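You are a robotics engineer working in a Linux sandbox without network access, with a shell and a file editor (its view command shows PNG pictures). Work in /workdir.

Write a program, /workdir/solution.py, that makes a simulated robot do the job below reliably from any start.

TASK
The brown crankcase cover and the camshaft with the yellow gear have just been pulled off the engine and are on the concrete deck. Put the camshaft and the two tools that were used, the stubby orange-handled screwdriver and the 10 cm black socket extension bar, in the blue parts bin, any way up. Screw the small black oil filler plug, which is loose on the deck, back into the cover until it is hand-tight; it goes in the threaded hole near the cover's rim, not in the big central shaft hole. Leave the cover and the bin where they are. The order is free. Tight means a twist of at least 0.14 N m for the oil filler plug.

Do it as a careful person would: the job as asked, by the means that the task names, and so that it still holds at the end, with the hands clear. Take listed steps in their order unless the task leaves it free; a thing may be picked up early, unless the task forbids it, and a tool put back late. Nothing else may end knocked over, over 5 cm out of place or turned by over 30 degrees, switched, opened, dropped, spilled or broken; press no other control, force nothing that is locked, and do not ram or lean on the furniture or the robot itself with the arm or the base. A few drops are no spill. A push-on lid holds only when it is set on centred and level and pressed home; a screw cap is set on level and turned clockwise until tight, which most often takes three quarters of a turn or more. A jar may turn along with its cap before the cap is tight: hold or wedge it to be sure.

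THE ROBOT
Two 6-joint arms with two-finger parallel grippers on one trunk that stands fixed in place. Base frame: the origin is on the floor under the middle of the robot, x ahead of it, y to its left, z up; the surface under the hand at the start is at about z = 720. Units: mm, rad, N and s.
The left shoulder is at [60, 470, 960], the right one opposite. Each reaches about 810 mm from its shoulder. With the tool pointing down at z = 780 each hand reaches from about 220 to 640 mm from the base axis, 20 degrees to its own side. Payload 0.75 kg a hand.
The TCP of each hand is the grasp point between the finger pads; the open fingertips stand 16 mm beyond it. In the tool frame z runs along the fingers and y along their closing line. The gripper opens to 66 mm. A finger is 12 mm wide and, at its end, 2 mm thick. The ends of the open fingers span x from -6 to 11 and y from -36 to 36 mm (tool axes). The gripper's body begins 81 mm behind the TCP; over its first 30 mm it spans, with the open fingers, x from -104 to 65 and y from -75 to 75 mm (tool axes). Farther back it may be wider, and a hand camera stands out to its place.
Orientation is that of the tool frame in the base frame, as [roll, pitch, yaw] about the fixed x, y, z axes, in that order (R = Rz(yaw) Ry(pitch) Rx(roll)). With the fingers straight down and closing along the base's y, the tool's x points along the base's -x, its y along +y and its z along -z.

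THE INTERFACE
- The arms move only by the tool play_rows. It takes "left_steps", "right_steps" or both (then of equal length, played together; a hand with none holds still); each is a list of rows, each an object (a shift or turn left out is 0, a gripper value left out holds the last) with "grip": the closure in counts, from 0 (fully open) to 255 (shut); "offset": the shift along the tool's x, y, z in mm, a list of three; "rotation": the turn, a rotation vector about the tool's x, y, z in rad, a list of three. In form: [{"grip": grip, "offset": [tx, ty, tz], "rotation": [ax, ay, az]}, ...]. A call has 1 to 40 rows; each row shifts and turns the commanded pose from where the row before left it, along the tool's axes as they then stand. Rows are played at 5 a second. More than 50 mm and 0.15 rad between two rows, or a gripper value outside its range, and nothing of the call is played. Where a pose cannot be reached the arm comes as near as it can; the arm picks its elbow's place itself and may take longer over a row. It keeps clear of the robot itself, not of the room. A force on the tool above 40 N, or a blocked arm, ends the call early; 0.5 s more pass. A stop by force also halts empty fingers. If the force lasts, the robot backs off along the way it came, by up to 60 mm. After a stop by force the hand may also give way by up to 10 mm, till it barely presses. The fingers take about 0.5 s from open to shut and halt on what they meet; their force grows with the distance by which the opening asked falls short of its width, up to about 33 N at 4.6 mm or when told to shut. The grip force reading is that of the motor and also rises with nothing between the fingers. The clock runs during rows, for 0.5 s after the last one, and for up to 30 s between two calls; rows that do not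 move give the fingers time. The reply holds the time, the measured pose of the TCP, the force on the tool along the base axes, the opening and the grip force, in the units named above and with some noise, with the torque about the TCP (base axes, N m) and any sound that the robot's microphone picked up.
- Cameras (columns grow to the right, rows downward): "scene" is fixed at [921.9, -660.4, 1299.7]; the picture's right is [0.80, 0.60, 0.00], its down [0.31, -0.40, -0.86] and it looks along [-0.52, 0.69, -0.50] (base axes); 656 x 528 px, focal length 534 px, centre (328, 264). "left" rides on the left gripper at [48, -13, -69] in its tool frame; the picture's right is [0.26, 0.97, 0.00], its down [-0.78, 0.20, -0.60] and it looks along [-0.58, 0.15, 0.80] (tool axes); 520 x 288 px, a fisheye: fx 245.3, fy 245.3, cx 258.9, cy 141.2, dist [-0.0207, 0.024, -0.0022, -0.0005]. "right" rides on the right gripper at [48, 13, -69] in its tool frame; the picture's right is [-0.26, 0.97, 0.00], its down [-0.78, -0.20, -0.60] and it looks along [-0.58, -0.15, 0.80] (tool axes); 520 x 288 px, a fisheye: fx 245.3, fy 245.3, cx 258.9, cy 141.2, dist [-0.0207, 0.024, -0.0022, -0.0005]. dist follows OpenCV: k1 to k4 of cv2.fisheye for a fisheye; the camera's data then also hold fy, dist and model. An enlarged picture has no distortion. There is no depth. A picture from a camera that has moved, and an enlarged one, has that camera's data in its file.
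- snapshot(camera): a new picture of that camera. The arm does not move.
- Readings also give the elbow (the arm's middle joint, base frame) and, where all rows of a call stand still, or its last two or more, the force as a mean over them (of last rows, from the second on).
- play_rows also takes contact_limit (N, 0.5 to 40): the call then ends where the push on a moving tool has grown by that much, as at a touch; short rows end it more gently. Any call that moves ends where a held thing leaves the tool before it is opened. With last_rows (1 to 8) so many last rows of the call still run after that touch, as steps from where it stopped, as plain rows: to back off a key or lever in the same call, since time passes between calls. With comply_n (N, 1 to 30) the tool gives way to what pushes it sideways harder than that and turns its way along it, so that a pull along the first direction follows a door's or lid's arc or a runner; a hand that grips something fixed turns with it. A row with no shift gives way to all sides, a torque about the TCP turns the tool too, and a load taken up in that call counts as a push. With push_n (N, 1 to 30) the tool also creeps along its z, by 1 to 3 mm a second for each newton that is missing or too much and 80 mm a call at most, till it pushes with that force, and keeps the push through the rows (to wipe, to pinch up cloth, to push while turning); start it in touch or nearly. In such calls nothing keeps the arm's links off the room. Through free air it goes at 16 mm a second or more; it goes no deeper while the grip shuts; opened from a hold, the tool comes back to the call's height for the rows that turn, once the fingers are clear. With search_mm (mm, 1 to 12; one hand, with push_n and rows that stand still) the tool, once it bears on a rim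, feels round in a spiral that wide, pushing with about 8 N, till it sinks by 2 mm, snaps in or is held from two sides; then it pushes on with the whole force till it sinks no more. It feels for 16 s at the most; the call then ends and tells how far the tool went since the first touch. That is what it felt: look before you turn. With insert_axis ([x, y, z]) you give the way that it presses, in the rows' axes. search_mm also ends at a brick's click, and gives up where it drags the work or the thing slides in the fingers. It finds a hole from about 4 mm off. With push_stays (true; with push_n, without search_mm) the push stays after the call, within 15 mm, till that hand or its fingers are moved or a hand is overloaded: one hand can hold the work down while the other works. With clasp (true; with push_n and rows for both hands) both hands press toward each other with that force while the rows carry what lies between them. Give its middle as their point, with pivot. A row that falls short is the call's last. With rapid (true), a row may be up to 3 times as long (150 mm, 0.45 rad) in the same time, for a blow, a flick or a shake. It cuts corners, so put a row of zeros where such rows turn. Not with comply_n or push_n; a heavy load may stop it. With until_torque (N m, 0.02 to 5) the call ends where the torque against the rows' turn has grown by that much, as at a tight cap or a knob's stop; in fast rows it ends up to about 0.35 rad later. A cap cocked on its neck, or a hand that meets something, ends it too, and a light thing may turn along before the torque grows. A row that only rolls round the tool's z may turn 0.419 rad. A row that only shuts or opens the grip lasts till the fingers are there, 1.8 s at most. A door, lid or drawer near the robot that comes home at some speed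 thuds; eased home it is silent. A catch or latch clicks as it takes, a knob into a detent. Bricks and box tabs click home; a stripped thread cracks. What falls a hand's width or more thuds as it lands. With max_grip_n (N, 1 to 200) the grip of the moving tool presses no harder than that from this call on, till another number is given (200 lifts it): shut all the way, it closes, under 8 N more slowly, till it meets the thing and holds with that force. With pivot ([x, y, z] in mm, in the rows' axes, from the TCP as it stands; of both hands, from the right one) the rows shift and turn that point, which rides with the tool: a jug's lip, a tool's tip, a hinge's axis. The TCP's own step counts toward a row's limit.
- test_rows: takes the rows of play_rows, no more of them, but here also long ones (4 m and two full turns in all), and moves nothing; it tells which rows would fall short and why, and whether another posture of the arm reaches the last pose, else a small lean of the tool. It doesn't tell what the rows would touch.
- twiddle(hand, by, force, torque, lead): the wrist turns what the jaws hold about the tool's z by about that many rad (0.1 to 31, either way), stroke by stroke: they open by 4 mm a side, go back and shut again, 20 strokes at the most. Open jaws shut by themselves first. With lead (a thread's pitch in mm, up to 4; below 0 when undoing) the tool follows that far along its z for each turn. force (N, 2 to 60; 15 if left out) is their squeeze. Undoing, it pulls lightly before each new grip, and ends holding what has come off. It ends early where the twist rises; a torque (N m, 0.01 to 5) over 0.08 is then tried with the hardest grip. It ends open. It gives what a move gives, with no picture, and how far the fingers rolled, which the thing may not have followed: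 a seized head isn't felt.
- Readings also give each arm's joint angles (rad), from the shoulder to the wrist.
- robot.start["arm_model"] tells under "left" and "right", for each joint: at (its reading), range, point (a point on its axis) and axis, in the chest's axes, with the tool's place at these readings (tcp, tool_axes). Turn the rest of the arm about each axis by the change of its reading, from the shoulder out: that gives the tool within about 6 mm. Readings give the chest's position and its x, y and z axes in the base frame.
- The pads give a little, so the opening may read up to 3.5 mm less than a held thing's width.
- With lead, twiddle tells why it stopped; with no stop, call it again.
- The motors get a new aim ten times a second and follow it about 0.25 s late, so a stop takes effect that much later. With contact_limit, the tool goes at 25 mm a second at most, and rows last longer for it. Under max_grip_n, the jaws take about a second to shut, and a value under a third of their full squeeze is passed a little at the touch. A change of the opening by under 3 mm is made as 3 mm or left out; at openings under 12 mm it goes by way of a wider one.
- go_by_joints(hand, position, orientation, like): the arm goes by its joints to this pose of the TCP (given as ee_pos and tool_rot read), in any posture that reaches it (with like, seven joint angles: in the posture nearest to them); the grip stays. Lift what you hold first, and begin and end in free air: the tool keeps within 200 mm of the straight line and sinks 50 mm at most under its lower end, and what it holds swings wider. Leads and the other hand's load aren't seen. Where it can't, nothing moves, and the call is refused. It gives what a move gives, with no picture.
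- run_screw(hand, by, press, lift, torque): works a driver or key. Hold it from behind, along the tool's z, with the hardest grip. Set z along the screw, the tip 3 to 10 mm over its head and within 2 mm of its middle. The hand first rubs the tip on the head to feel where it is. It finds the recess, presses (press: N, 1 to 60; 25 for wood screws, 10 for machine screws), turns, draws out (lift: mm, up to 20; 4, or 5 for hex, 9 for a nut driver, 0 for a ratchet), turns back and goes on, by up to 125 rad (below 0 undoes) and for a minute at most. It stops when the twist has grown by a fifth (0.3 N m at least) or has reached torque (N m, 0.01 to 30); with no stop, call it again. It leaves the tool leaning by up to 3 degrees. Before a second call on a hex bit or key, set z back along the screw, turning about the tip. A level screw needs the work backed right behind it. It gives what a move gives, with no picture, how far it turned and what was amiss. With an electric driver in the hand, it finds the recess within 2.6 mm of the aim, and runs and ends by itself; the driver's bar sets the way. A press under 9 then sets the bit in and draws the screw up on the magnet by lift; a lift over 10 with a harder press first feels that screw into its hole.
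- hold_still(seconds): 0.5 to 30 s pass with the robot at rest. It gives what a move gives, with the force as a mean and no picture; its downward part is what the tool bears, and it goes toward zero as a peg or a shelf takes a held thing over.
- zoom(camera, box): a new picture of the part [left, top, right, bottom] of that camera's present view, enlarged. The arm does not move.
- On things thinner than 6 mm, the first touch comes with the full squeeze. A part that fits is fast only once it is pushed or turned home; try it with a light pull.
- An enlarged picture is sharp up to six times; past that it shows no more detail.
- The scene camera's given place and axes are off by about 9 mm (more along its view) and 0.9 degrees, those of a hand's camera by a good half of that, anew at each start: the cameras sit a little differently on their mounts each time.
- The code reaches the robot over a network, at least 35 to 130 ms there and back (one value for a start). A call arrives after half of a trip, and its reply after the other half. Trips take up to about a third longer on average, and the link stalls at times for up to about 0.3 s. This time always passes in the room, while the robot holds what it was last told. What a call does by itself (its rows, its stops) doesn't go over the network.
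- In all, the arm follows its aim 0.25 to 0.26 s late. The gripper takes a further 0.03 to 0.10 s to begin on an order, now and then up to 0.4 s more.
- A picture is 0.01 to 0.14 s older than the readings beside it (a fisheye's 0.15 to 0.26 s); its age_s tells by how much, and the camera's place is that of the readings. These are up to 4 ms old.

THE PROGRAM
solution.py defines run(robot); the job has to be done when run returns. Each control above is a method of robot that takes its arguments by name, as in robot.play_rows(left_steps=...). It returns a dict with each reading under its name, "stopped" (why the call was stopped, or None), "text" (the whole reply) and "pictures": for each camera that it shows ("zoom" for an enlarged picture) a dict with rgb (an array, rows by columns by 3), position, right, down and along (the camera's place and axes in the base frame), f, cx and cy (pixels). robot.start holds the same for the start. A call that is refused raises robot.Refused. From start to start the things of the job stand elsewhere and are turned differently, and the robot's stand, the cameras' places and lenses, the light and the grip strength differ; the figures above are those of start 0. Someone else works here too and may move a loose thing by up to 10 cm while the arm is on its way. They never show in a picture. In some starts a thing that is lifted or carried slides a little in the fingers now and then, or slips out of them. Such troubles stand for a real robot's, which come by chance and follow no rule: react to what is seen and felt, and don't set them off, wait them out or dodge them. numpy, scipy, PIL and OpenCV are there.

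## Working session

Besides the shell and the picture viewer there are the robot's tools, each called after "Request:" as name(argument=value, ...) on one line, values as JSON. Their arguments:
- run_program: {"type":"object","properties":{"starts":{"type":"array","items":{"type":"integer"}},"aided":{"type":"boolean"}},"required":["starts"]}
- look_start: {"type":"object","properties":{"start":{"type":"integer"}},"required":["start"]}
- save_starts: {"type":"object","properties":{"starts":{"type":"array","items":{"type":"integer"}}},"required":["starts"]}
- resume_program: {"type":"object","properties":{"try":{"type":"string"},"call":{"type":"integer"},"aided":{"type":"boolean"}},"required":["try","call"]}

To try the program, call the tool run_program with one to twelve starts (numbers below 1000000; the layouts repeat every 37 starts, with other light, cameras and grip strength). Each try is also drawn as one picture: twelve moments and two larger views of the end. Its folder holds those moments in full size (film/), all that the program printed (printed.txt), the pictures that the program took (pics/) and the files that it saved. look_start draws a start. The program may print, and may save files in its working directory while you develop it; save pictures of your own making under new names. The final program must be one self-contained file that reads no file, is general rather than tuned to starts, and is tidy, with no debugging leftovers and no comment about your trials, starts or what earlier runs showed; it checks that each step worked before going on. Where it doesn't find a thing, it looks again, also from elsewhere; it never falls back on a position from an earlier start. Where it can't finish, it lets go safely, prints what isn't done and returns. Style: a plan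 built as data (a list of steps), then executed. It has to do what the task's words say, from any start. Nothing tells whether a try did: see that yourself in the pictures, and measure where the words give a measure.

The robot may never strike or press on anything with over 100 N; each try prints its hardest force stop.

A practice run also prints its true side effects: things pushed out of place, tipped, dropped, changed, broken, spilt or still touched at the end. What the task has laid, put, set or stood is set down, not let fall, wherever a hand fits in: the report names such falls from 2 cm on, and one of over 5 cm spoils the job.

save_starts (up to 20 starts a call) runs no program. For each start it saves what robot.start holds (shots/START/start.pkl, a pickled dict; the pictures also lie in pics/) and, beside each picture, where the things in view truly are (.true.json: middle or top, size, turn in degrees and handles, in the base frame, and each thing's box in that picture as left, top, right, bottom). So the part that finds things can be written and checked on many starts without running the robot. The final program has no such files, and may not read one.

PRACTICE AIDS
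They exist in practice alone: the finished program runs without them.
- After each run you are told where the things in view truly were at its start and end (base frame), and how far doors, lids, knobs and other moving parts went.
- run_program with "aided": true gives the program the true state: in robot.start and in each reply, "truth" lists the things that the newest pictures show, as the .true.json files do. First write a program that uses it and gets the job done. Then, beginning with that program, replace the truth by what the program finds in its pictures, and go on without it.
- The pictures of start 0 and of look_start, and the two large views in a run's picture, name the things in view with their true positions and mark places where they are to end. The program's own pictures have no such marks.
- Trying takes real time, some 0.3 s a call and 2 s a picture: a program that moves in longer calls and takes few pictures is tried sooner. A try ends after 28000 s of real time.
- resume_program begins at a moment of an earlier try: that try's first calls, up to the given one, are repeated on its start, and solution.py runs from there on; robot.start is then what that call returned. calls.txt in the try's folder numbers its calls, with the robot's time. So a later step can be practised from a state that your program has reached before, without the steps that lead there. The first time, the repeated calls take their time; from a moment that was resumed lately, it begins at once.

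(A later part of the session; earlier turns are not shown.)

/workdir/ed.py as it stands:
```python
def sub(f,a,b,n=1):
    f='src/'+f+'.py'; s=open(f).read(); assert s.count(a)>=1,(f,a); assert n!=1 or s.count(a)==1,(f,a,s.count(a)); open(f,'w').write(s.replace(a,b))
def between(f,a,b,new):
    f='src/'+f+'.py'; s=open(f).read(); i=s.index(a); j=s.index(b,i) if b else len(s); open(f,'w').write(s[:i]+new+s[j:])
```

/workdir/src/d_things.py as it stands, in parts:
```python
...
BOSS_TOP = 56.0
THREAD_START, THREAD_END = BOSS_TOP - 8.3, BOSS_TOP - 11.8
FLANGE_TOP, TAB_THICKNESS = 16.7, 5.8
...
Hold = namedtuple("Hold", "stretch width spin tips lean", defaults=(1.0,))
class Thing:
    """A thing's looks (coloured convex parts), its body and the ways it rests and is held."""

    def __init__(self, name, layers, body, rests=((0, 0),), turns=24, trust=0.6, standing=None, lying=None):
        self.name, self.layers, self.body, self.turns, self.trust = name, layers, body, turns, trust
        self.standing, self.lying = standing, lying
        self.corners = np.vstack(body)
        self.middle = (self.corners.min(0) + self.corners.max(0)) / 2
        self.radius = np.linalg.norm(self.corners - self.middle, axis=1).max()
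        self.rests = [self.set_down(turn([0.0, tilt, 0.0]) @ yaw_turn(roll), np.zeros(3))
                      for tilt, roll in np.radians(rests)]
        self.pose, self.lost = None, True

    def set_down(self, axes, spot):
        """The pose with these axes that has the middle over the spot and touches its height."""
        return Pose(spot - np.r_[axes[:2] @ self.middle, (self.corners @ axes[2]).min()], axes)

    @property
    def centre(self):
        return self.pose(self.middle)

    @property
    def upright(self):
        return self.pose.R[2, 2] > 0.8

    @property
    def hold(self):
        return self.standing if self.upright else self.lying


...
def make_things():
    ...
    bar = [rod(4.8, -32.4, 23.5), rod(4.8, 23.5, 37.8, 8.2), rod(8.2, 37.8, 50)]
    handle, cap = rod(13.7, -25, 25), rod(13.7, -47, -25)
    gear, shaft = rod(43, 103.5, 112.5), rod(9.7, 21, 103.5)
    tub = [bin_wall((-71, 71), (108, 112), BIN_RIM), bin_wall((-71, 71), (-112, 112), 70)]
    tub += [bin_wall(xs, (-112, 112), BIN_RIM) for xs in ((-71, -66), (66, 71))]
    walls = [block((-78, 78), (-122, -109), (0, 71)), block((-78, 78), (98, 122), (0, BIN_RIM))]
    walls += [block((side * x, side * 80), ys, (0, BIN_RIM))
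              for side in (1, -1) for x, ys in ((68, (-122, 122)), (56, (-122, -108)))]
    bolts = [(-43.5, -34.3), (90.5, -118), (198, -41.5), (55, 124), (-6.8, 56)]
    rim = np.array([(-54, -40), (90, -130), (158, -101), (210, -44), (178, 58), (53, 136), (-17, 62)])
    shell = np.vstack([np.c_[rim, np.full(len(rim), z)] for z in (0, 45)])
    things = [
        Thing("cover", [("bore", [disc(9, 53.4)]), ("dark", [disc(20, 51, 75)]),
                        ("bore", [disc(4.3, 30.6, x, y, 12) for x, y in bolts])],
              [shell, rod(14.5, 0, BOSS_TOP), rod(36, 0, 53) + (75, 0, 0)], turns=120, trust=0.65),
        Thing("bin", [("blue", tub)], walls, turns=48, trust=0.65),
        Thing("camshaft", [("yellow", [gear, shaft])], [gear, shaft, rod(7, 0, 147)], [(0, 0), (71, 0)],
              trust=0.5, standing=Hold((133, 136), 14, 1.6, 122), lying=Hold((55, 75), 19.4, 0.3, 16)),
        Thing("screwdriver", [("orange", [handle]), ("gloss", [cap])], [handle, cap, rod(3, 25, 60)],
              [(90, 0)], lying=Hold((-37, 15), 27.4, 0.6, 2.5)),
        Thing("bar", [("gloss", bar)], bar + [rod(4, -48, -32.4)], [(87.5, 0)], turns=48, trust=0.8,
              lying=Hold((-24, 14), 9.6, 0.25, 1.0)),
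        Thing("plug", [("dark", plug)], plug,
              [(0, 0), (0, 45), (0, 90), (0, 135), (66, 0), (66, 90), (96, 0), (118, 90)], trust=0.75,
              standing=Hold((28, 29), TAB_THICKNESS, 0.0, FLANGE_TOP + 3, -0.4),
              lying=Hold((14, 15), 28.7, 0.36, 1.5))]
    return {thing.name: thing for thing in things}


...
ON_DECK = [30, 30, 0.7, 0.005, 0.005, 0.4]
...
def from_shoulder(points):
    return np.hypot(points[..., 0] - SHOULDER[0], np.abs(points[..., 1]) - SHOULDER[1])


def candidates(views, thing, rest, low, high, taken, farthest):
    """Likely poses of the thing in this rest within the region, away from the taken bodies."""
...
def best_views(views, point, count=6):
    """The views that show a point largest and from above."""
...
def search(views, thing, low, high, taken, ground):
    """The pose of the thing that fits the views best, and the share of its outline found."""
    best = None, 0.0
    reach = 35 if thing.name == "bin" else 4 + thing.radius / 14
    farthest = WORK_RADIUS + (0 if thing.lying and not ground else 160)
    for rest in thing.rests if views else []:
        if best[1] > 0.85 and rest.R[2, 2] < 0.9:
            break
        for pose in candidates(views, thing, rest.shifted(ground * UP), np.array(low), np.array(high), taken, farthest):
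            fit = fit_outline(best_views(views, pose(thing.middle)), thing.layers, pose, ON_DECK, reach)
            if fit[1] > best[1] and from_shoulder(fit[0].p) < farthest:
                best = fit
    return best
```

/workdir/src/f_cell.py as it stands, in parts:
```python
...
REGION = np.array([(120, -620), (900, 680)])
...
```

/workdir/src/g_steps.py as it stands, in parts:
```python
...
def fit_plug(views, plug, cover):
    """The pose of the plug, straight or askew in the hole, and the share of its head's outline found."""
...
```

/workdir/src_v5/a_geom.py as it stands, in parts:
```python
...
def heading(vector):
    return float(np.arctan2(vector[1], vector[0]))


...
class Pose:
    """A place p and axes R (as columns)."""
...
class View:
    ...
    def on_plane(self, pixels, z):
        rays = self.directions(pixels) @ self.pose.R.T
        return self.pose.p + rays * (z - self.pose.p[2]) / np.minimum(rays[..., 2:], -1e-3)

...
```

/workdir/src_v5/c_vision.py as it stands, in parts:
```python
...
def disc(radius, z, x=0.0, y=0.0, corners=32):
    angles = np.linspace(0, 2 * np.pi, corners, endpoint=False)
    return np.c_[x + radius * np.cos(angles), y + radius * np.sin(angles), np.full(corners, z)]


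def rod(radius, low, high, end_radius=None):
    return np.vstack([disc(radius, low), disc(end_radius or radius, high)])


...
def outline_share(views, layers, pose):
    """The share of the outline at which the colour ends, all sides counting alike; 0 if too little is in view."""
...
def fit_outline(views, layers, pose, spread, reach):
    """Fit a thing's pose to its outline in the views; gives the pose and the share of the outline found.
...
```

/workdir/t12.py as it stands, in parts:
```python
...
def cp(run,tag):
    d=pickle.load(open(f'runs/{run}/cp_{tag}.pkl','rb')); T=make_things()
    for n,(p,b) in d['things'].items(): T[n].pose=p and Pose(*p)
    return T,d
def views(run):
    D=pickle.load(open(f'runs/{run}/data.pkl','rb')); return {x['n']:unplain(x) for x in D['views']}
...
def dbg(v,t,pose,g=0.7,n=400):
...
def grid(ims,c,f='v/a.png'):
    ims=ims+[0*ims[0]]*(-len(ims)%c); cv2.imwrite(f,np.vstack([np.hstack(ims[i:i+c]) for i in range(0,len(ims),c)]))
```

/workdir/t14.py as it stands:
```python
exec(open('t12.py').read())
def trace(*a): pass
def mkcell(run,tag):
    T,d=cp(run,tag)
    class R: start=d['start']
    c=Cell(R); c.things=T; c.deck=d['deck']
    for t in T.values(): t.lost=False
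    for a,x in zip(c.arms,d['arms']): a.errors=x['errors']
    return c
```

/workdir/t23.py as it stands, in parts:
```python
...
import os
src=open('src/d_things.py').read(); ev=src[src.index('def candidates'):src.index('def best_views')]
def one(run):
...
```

View /workdir/v/a.png

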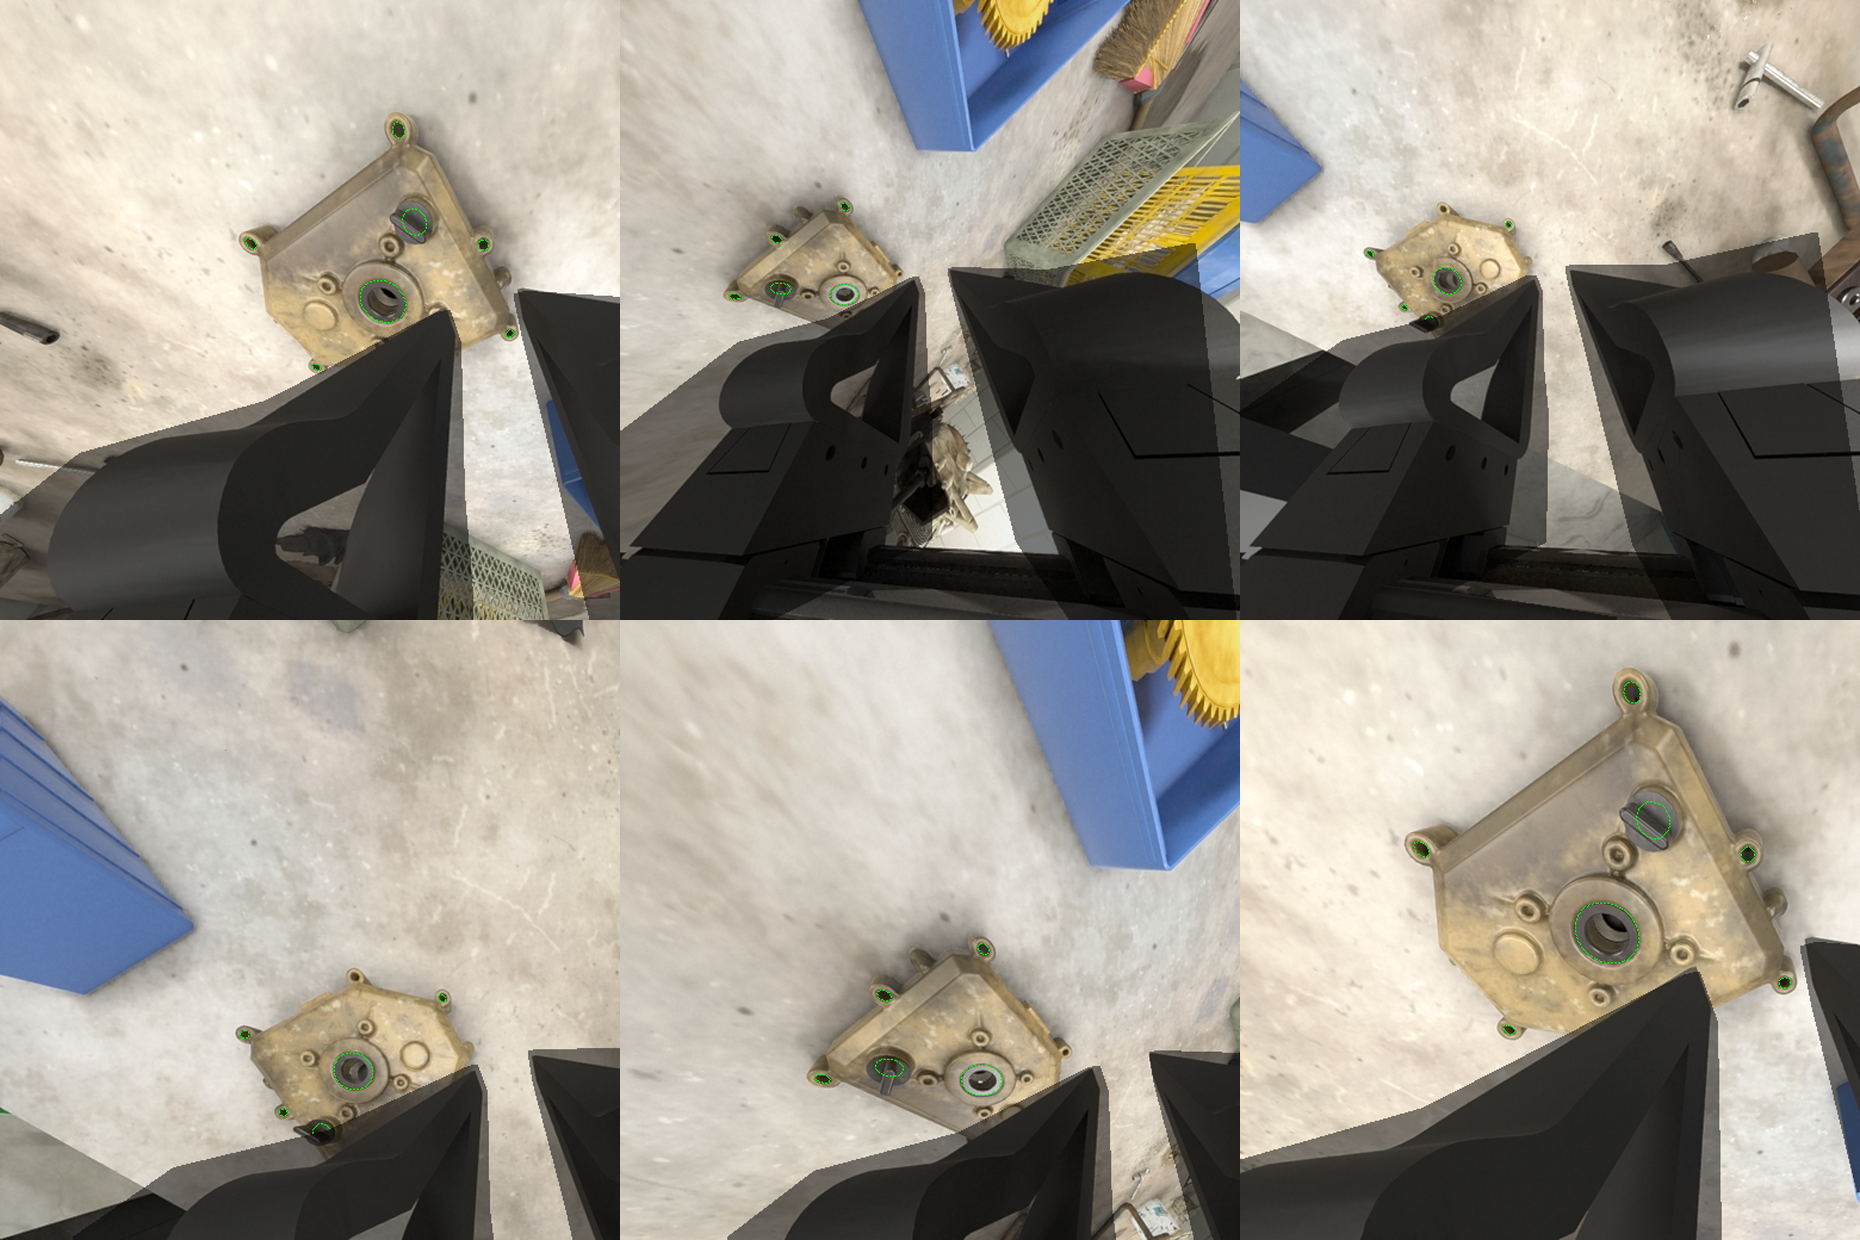

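```bash
cd /workdir && export OMP_NUM_THREADS=1 OPENBLAS_NUM_THREADS=1 && cat > t38.py <<'E'
exec(open('t12.py').read())
for r in sys.argv[1:]:
    try: V=views(r); T,d=cp(r,0)
    except Exception: continue
    c=T['cover']; out=r[:3]+r[9:]
    ns=[int(l[1:].split()[0]) for l in open(f'runs/{r}/log.txt') if 'recognise cover' in l][:2]
    for n in ns:
        vs=[V[k] for k in sorted(V) if k<=n]; vs=vs if n==45 else vs[-3:]
        low,high=REGION if n==45 else (c.centre[:2]-170,c.centre[:2]+170)
        F=[]
        for pose in candidates(vs,c,c.rests[0],np.array(low),np.array(high),[],870):
            bv=best_views(vs,pose(c.middle))
            p,s=fit_outline(bv,c.layers,pose,ON_DECK,4+c.radius/14); F.append((s,outline_share(bv,c.layers[2:],p),p))
        b=max(F,key=lambda f:f[0]+f[1]); W=[f for f in F if np.linalg.norm(f[2](c.corners)-b[2](c.corners),axis=1).max()>8] or [(0,0)]
        out+=' | true %.2f bolts %.2f false %.2f bolts %.2f'%(b[0],b[1],max(f[0] for f in W),max(f[1] for f in W))
    print(out,flush=True)
E
(python3 t38.py $(ls runs | grep -E "^(037|040)") > v/o1.txt &  python3 t38.py $(ls runs | grep -E "^(03[34]|026)") > v/o2.txt; wait); cat v/o1.txt v/o2.txt
```

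```text
037100 | true 0.96 bolts 0.99 false 0.57 bolts 0.13 | true 0.86 bolts 1.00 false 0.52 bolts 0.22
037101 | true 0.90 bolts 0.98 false 0.53 bolts 0.16 | true 0.77 bolts 1.00 false 0.49 bolts 0.24
037104 | true 0.91 bolts 0.98 false 0.45 bolts 0.22 | true 0.71 bolts 1.00 false 0.26 bolts 0.26
037106 | true 0.75 bolts 0.99 false 0.37 bolts 0.43 | true 0.70 bolts 1.00 false 0.50 bolts 0.33
03785 | true 0.77 bolts 0.73 false 0.45 bolts 0.13 | true 0.85 bolts 0.98 false 0.49 bolts 0.41
03789 | true 0.86 bolts 0.91 false 0.46 bolts 0.12 | true 0.75 bolts 1.00 false 0.50 bolts 0.25
03793 | true 0.82 bolts 0.92 false 0.42 bolts 0.15 | true 0.82 bolts 0.94 false 0.45 bolts 0.28
03796 | true 0.89 bolts 0.88 false 0.49 bolts 0.34 | true 0.89 bolts 1.00 false 0.44 bolts 0.38
040107 | true 0.75 bolts 0.89 false 0.31 bolts 0.21 | true 0.75 bolts 1.00 false 0.39 bolts 0.27
040108 | true 0.91 bolts 0.99 false 0.42 bolts 0.46 | true 0.95 bolts 0.97 false 0.51 bolts 0.02
040109 | true 0.87 bolts 0.97 false 0.45 bolts 0.20 | true 0.63 bolts 1.00 false 0.34 bolts 0.22
040110 | true 0.92 bolts 0.90 false 0.56 bolts 0.26 | true 0.78 bolts 0.97 false 0.50 bolts 0.19
04077 | true 0.80 bolts 0.76 false 0.44 bolts 0.05 | true 0.85 bolts 0.99 false 0.50 bolts 0.24
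04079 | true 0.82 bolts 0.77 false 0.47 bolts 0.19 | true 0.87 bolts 0.98 false 0.57 bolts 0.35
04081 | true 0.90 bolts 0.91 false 0.45 bolts 0.36 | true 0.77 bolts 1.00 false 0.49 bolts 0.35
04086 | true 0.92 bolts 0.99 false 0.53 bolts 0.24 | true 0.66 bolts 0.98 false 0.41 bolts 0.45
02614 | true 0.94 bolts 0.88 false 0.54 bolts 0.10
02616 | true 0.85 bolts 0.99 false 0.43 bolts 0.27
02617 | true 0.80 bolts 0.99 false 0.33 bolts 0.16
02620 | true 0.94 bolts 0.88 false 0.52 bolts 0.21
02629 | true 0.89 bolts 0.72 false 0.53 bolts 0.15
0268 | true 0.70 bolts 1.00 false 0.32 bolts 0.45
0331 | true 0.81 bolts 0.91 false 0.41 bolts 0.11 | true 0.91 bolts 0.94 false 0.50 bolts 0.33
03310 | true 0.84 bolts 0.86 false 0.48 bolts 0.19 | true 0.71 bolts 0.94 false 0.33 bolts 0.35
03318 | true 0.88 bolts 0.98 false 0.46 bolts 0.11 | true 0.73 bolts 1.00 false 0.45 bolts 0.51
03320 | true 0.95 bolts 0.91 false 0.48 bolts 0.20 | true 0.94 bolts 0.95 false 0.51 bolts 0.15
03323 | true 0.92 bolts 0.76 false 0.50 bolts 0.06 | true 0.81 bolts 0.88 false 0.41 bolts 0.38
03331 | true 0.95 bolts 0.97 false 0.49 bolts 0.15 | true 0.83 bolts 1.00 false 0.42 bolts 0.53
03440 | true 0.79 bolts 0.71 false 0.45 bolts 0.13 | true 0.82 bolts 1.00 false 0.55 bolts 0.25
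03442 | true 0.81 bolts 0.93 false 0.43 bolts 0.24 | true 0.74 bolts 1.00 false 0.46 bolts 0.28
03446 | true 0.92 bolts 0.94 false 0.54 bolts 0.32 | true 0.69 bolts 1.00 false 0.43 bolts 0.23
03450 | true 0.76 bolts 0.98 false 0.35 bolts 0.24 | true 0.73 bolts 0.97 false 0.49 bolts 0.36
03452 | true 0.86 bolts 0.80 false 0.52 bolts 0.17 | true 0.89 bolts 1.00 false 0.56 bolts 0.21
03458 | true 0.81 bolts 0.88 false 0.42 bolts 0.06 | true 0.76 bolts 0.96 false 0.46 bolts 0.23
03461 | true 0.89 bolts 0.89 false 0.45 bolts 0.23 | true 0.86 bolts 0.96 false 0.51 bolts 0.21
03462 | true 0.87 bolts 0.84 false 0.47 bolts 0.07 | true 0.82 bolts 0.99 false 0.52 bolts 0.20
03465 | true 0.81 bolts 0.81 false 0.46 bolts 0.17 | true 0.86 bolts 0.95 false 0.46 bolts 0.37
```

```bash
cd /workdir && python3 - <<'E'
from ed import *
sub('d_things','''    """A thing's looks (coloured convex parts), its body and the ways it rests and is held."""

    def __init__(self, name, layers, body, rests=((0, 0),), turns=24, trust=0.6, standing=None, lying=None):
        self.name, self.layers, self.body, self.turns, self.trust = name, layers, body, turns, trust
        self.standing, self.lying = standing, lying
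''','''    """A thing's looks (layers of coloured convex parts), its body and the ways it rests and is held.

    It counts as found when the share trust of the outline of its proof (by default, all layers) is seen.
    """

    def __init__(self, name, layers, body, trust, proof=None, rests=((0, 0),), turns=24, standing=None, lying=None):
        self.name, self.layers, self.body, self.turns = name, layers, body, turns
        self.trust, self.proof = trust, proof or layers
        self.standing, self.lying = standing, lying
''')
between('d_things','''    bolts = [(-43.5''','''    rim = np.array''','''    bolts = ("bore", [disc(4.3, 30.6, x, y, 12)
                      for x, y in ((-43.5, -34.3), (90.5, -118), (198, -41.5), (55, 124), (-6.8, 56))])
''')
between('d_things','''    things = [
''','''    return {thing.name''','''    things = [
        Thing("cover", [("bore", [disc(9, 53.4)]), ("dark", [disc(20, 51, 75)]), bolts],
              [shell, rod(14.5, 0, BOSS_TOP), rod(36, 0, 53) + (75, 0, 0)], trust=0.65, proof=[bolts], turns=120),
        Thing("bin", [("blue", tub)], walls, trust=0.65, turns=48),
        Thing("camshaft", [("yellow", [gear, shaft])], [gear, shaft, rod(7, 0, 147)], trust=0.5,
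              rests=[(0, 0), (71, 0)], standing=Hold((133, 136), 14, 1.6, 122), lying=Hold((55, 75), 19.4, 0.3, 16)),
        Thing("screwdriver", [("orange", [handle]), ("gloss", [cap])], [handle, cap, rod(3, 25, 60)], trust=0.6,
              rests=[(90, 0)], lying=Hold((-37, 15), 27.4, 0.6, 2.5)),
        Thing("bar", [("gloss", bar)], bar + [rod(4, -48, -32.4)], trust=0.8,
              rests=[(87.5, 0)], turns=48, lying=Hold((-24, 14), 9.6, 0.25, 1.0)),
        Thing("plug", [("dark", plug)], plug, trust=0.75,
              rests=[(0, 0), (0, 45), (0, 90), (0, 135), (66, 0), (66, 90), (96, 0), (118, 90)],
              standing=Hold((28, 29), TAB_THICKNESS, 0.0, FLANGE_TOP + 3, -0.4), lying=Hold((14, 15), 28.7, 0.36, 1.5))]
''')
between('d_things','''            fit = fit_outline(best_views''','''    return best''','''            near = best_views(views, pose(thing.middle))
            pose, _ = fit_outline(near, thing.layers, pose, ON_DECK, reach)
            share = outline_share(near, thing.proof, pose)
            if share > best[1] and from_shoulder(pose.p) < farthest:
                best = pose, share
''')
E
tail -22 src/d_things.py
L="$(ls runs/03[3479]*/log.txt runs/040*/log.txt)"
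echo "sight_plug:"; grep -h -E "\] plug [01]" $L | awk '{print $4}' | sort -n | head -25 | tr '\n' ' '; echo; grep -h -E "\] plug [01]" $L | wc -l
for n in bin camshaft screwdriver bar plug; do echo "survey $n: $(grep -h -E "^\[45 .*recognise $n " $L | awk '{print $5}' | sort -n | head -10 | tr '\n' ' ')"; done
for n in bin cover camshaft screwdriver bar plug; do echo "confirm $n: $(grep -h -E "confirm $n " $(ls runs/03[3479]*/log.txt) | awk '{print $5}' | sort -n | head -10 | tr '\n' ' ')"; done
for n in camshaft plug; do echo "held $n: $(grep -h -E "held $n " $L | awk '{print $5}' | sort -n | head -10 | tr '\n' ' ')"; done
```

```text
    def worth(view):
        pixel, ray = view.project(point), view.pose.p - point
        shown = np.all((pixel > 10) & (pixel < len(view.rgb) - 10)) and view.clear[int(pixel[1]), int(pixel[0])]
        return shown * view.f * ray[2] / (ray @ ray)
    return [view for view in sorted(views, key=worth, reverse=True)[:count] if worth(view) > 0]


def search(views, thing, low, high, taken, ground):
    """The pose of the thing that fits the views best, and the share of its outline found."""
    best = None, 0.0
    reach = 35 if thing.name == "bin" else 4 + thing.radius / 14
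    farthest = WORK_RADIUS + (0 if thing.lying and not ground else 160)
    for rest in thing.rests if views else []:
        if best[1] > 0.85 and rest.R[2, 2] < 0.9:
            break
        for pose in candidates(views, thing, rest.shifted(ground * UP), np.array(low), np.array(high), taken, farthest):
            near = best_views(views, pose(thing.middle))
            pose, _ = fit_outline(near, thing.layers, pose, ON_DECK, reach)
            share = outline_share(near, thing.proof, pose)
            if share > best[1] and from_shoulder(pose.p) < farthest:
                best = pose, share
    return best
sight_plug:
0.76 0.76 0.77 0.78 0.78 0.78 0.78 0.79 0.79 0.8 0.8 0.81 0.81 0.82 0.82 0.82 0.82 0.82 0.82 0.82 0.83 0.83 0.83 0.83 0.83 
227
survey bin: 0.23 0.26 0.27 0.58 0.87 0.89 0.91 0.91 0.92 0.92 
survey camshaft: 0.78 0.79 0.84 0.85 0.85 0.87 0.87 0.87 0.91 0.92 
survey screwdriver: 0.77 0.78 0.79 0.79 0.79 0.82 0.82 0.82 0.83 0.83 
survey bar: 0.87 0.88 0.89 0.9 0.9 0.9 0.91 0.92 0.92 0.92 
survey plug: 0.92 0.95 0.95 0.96 0.99 0.99 0.99 0.99 0.99 0.99 
confirm bin: 0.0 0.62 0.78 0.78 0.79 0.8 0.8 0.81 0.81 0.82 
confirm cover: 0.62 0.82 0.86 0.88 0.89 0.9 0.91 0.92 0.93 0.93 
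confirm camshaft: 0.71 0.76 0.76 0.77 0.79 0.79 0.81 0.82 0.82 0.82 
confirm screwdriver: 0.63 0.7 0.74 0.74 0.74 0.77 0.79 0.79 0.81 0.81 
confirm bar: 0.7 0.77 0.79 0.79 0.81 0.81 0.9 0.92 0.92 0.92 
confirm plug: 0.78 0.84 0.84 0.85 0.85 0.98 0.98 0.98 0.98 0.98 
held camshaft: 0.65 0.66 0.69 0.69 0.72 0.73 0.74 0.76 0.76 0.77 
held plug: 0.65 0.74 0.75 0.78 0.79 0.8 0.81 0.81 0.83 0.84 
```

```bash
cd /workdir && export OMP_NUM_THREADS=1 OPENBLAS_NUM_THREADS=1 && cat > t39.py <<'E'
exec(open('t14.py').read())
ims=[]
for r in sys.argv[1:]:
    V=views(r); T,d=cp(r,4); plug,cover=T['plug'],T['cover']
    L=open(f'runs/{r}/log.txt').read().split('\n')
    S=[(float(l.split()[3]),int(l[1:].split()[0])) for l in L if '] plug 0' in l or '] plug 1' in l]
    s,n=min(S)
    vs=[V[k] for k in sorted(V) if k<=n][-3:]
    n0=[int(l[1:].split()[0]) for l in L if 'confirm cover' in l][0]
    es=[V[k] for k in sorted(V) if k<=n0][-3:]
    # the cover may have moved: centre it on the views' common target
    A=sum(np.eye(3)-np.outer(v.pose.R[:,2],v.pose.R[:,2]) for v in vs); b=sum((np.eye(3)-np.outer(v.pose.R[:,2],v.pose.R[:,2]))@v.pose.p for v in vs)
    c=np.linalg.solve(A,b); keep=cover.pose; o=r
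    for colour in('dark','gloss'):
        plug.layers=[(colour,plug.layers[0][1])]
        cover.pose=Pose([c[0],c[1],keep.p[2]],keep.R); p,sh=fit_plug(vs,plug,cover)
        cover.pose=keep; e=fit_plug(es,plug,cover)[1]
        o+=' %s %.2f empty %.2f'%(colour,sh,e)
    print(o,'logged',s,flush=True)
    if s<0.83:
        plug.layers=[('dark',plug.layers[0][1][1:])]; ims+=[dbg(v,plug,p,n=300) for v in vs]
grid(ims[:18],6)
E
python3 t39.py $(ls runs | grep -E "^(037|040)")
```

```text
037_start100 dark 0.41 empty 0.21 gloss 0.41 empty 0.37 logged 0.78
037_start101 dark 0.89 empty 0.27 gloss 0.95 empty 0.48 logged 0.89
037_start104 dark 0.13 empty 0.21 gloss 0.17 empty 0.40 logged 0.81
037_start106 dark 0.09 empty 0.20 gloss 0.22 empty 0.46 logged 0.94
037_start85 dark 0.00 empty 0.28 gloss 0.00 empty 0.42 logged 0.9
037_start89 dark 0.13 empty 0.29 gloss 0.25 empty 0.48 logged 0.76
037_start93 dark 0.17 empty 0.23 gloss 0.39 empty 0.35 logged 0.92
037_start96 dark 0.41 empty 0.26 gloss 0.47 empty 0.41 logged 0.92
040_start107 dark 0.30 empty 0.25 gloss 0.31 empty 0.40 logged 0.91
040_start108 dark 0.17 empty 0.32 gloss 0.29 empty 0.47 logged 0.88
040_start109 dark 0.19 empty 0.19 gloss 0.41 empty 0.33 logged 0.76
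040_start110 dark 0.17 empty 0.21 gloss 0.33 empty 0.47 logged 0.77
040_start77 dark 0.23 empty 0.23 gloss 0.37 empty 0.45 logged 0.87
040_start79 dark 0.00 empty 0.28 gloss 0.00 empty 0.42 logged 0.93
040_start81 dark 0.12 empty 0.31 gloss 0.26 empty 0.54 logged 0.84
040_start86 dark 0.20 empty 0.26 gloss 0.35 empty 0.47 logged 0.84
```

View /workdir/v/a.png

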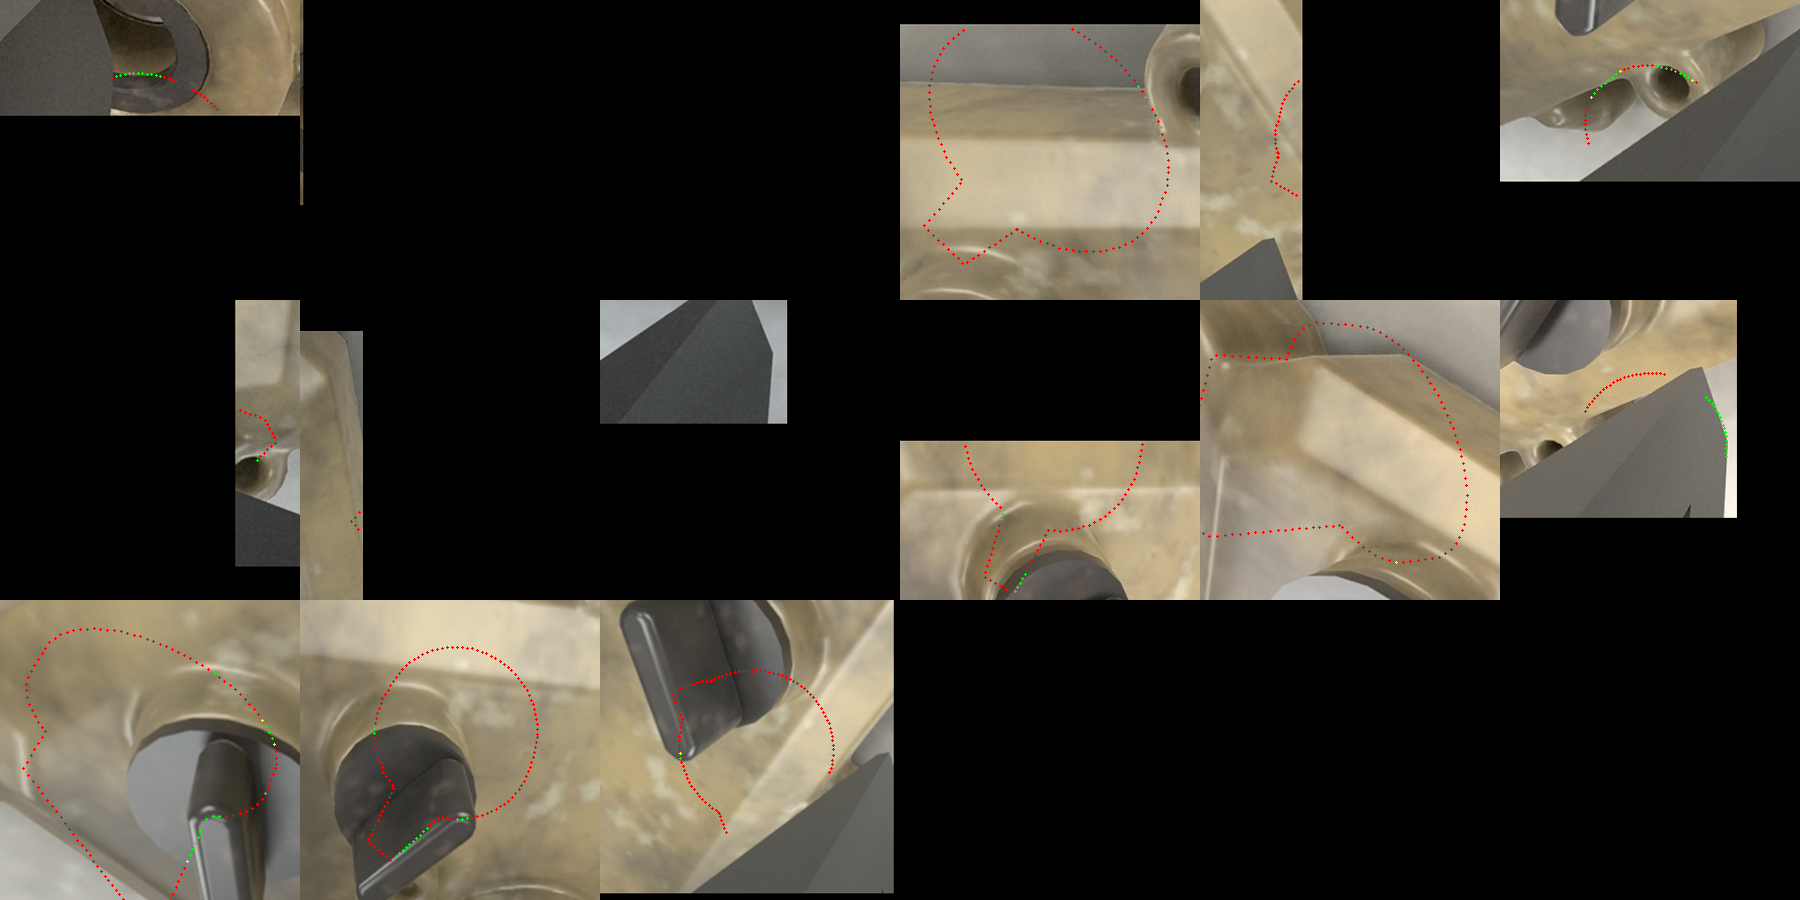

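```bash
cd /workdir && export OMP_NUM_THREADS=1 OPENBLAS_NUM_THREADS=1 && cat > t39.py <<'E'
exec(open('t14.py').read())
_tint=tint
def tint(view,name):
    if name.startswith('grey') and name not in view.tints:
        r,g,b=cv2.GaussianBlur(view.rgb.astype(np.float32),(0,0),0.7).transpose(2,0,1)
        view.tints[name]=(_tint(view,'dark')+float(name[4:])*np.log((b+12)/(r+12))).astype(np.float32)
    return _tint(view,name)
for r in sys.argv[1:]:
    V=views(r); T,d=cp(r,4); plug,cover=T['plug'],T['cover']
    L=open(f'runs/{r}/log.txt').read().split('\n')
    S=[(float(l.split()[3]),int(l[1:].split()[0])) for l in L if '] plug 0' in l or '] plug 1' in l]
    s,n=min(S)
    vs=[V[k] for k in sorted(V) if k<=n][-3:]
    n0=[int(l[1:].split()[0]) for l in L if 'confirm cover' in l][0]
    es=[V[k] for k in sorted(V) if k<=n0][-3:]
    keep=cover.pose; c=np.mean([v.on_plane(np.array([260.,260.]),keep.p[2]+BOSS_TOP+15) for v in vs],0); o=r[:3]+r[9:]
    for colour in('dark','grey0.7','grey1.2'):
        plug.layers=[(colour,plug.layers[0][1])]
        cover.pose=Pose([c[0],c[1],keep.p[2]],keep.R); p,sh=fit_plug(vs,plug,cover)
        cover.pose=keep; e=fit_plug(es,plug,cover)[1]
        o+=' | %s %.2f z%.1f y%d t%d empty %.2f'%(colour,sh,p.p[2]-keep.p[2]-THREAD_END,np.degrees(heading(p.R[:,0]))%180,np.degrees(np.arccos(min(1,p.R[2,2]))),e)
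    print(o,'log',s,flush=True)
E
(python3 t39.py $(ls runs | grep -E "^037") > v/o1.txt &  python3 t39.py $(ls runs | grep -E "^040") > v/o2.txt; wait); cat v/o1.txt v/o2.txt
```

```text
037100 | dark 0.78 z-0.2 y123 t0 empty 0.21 | grey0.7 0.92 z-0.3 y123 t0 empty 0.19 | grey1.2 0.95 z-0.3 y123 t0 empty 0.17 log 0.78
037101 | dark 0.89 z2.9 y124 t0 empty 0.27 | grey0.7 0.96 z3.1 y121 t0 empty 0.24 | grey1.2 0.98 z3.1 y122 t0 empty 0.22 log 0.89
037104 | dark 0.81 z2.3 y130 t0 empty 0.21 | grey0.7 0.86 z2.4 y130 t0 empty 0.15 | grey1.2 0.92 z2.4 y130 t0 empty 0.13 log 0.81
037106 | dark 0.94 z-0.5 y80 t0 empty 0.20 | grey0.7 0.97 z-0.6 y81 t0 empty 0.24 | grey1.2 0.98 z-0.6 y81 t0 empty 0.26 log 0.94
03785 | dark 0.91 z-1.2 y34 t0 empty 0.28 | grey0.7 0.98 z-1.2 y35 t0 empty 0.24 | grey1.2 1.00 z-1.1 y35 t0 empty 0.23 log 0.9
03789 | dark 0.76 z-1.7 y178 t0 empty 0.29 | grey0.7 0.87 z-1.7 y179 t0 empty 0.24 | grey1.2 0.92 z-1.7 y179 t0 empty 0.25 log 0.76
03793 | dark 0.92 z-0.9 y21 t0 empty 0.23 | grey0.7 0.96 z-0.9 y21 t0 empty 0.20 | grey1.2 0.97 z-0.9 y21 t0 empty 0.22 log 0.92
03796 | dark 0.93 z-1.6 y56 t0 empty 0.26 | grey0.7 0.96 z-1.6 y57 t0 empty 0.21 | grey1.2 0.97 z-1.5 y56 t0 empty 0.21 log 0.92
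040107 | dark 0.91 z-1.2 y0 t0 empty 0.25 | grey0.7 0.97 z-1.1 y4 t0 empty 0.23 | grey1.2 0.99 z-1.2 y1 t0 empty 0.22 log 0.91
040108 | dark 0.88 z0.2 y18 t0 empty 0.32 | grey0.7 0.96 z0.2 y20 t0 empty 0.23 | grey1.2 0.97 z0.2 y20 t0 empty 0.22 log 0.88
040109 | dark 0.76 z3.7 y92 t0 empty 0.19 | grey0.7 0.81 z3.8 y92 t0 empty 0.16 | grey1.2 0.89 z3.9 y93 t0 empty 0.16 log 0.76
040110 | dark 0.77 z-0.8 y152 t0 empty 0.21 | grey0.7 0.90 z-0.8 y152 t0 empty 0.17 | grey1.2 0.94 z-0.8 y152 t0 empty 0.17 log 0.77
04077 | dark 0.88 z-1.5 y173 t0 empty 0.23 | grey0.7 0.97 z-1.5 y172 t0 empty 0.13 | grey1.2 0.98 z-1.4 y172 t0 empty 0.13 log 0.87
04079 | dark 0.92 z0.4 y26 t0 empty 0.28 | grey0.7 0.98 z0.4 y25 t0 empty 0.27 | grey1.2 0.99 z0.4 y26 t0 empty 0.26 log 0.93
04081 | dark 0.83 z-1.1 y166 t0 empty 0.31 | grey0.7 0.92 z-1.0 y167 t0 empty 0.28 | grey1.2 0.98 z-1.0 y167 t0 empty 0.28 log 0.84
04086 | dark 0.84 z0.1 y99 t0 empty 0.26 | grey0.7 0.94 z0.1 y97 t0 empty 0.24 | grey1.2 0.98 z0.1 y97 t0 empty 0.25 log 0.84
```

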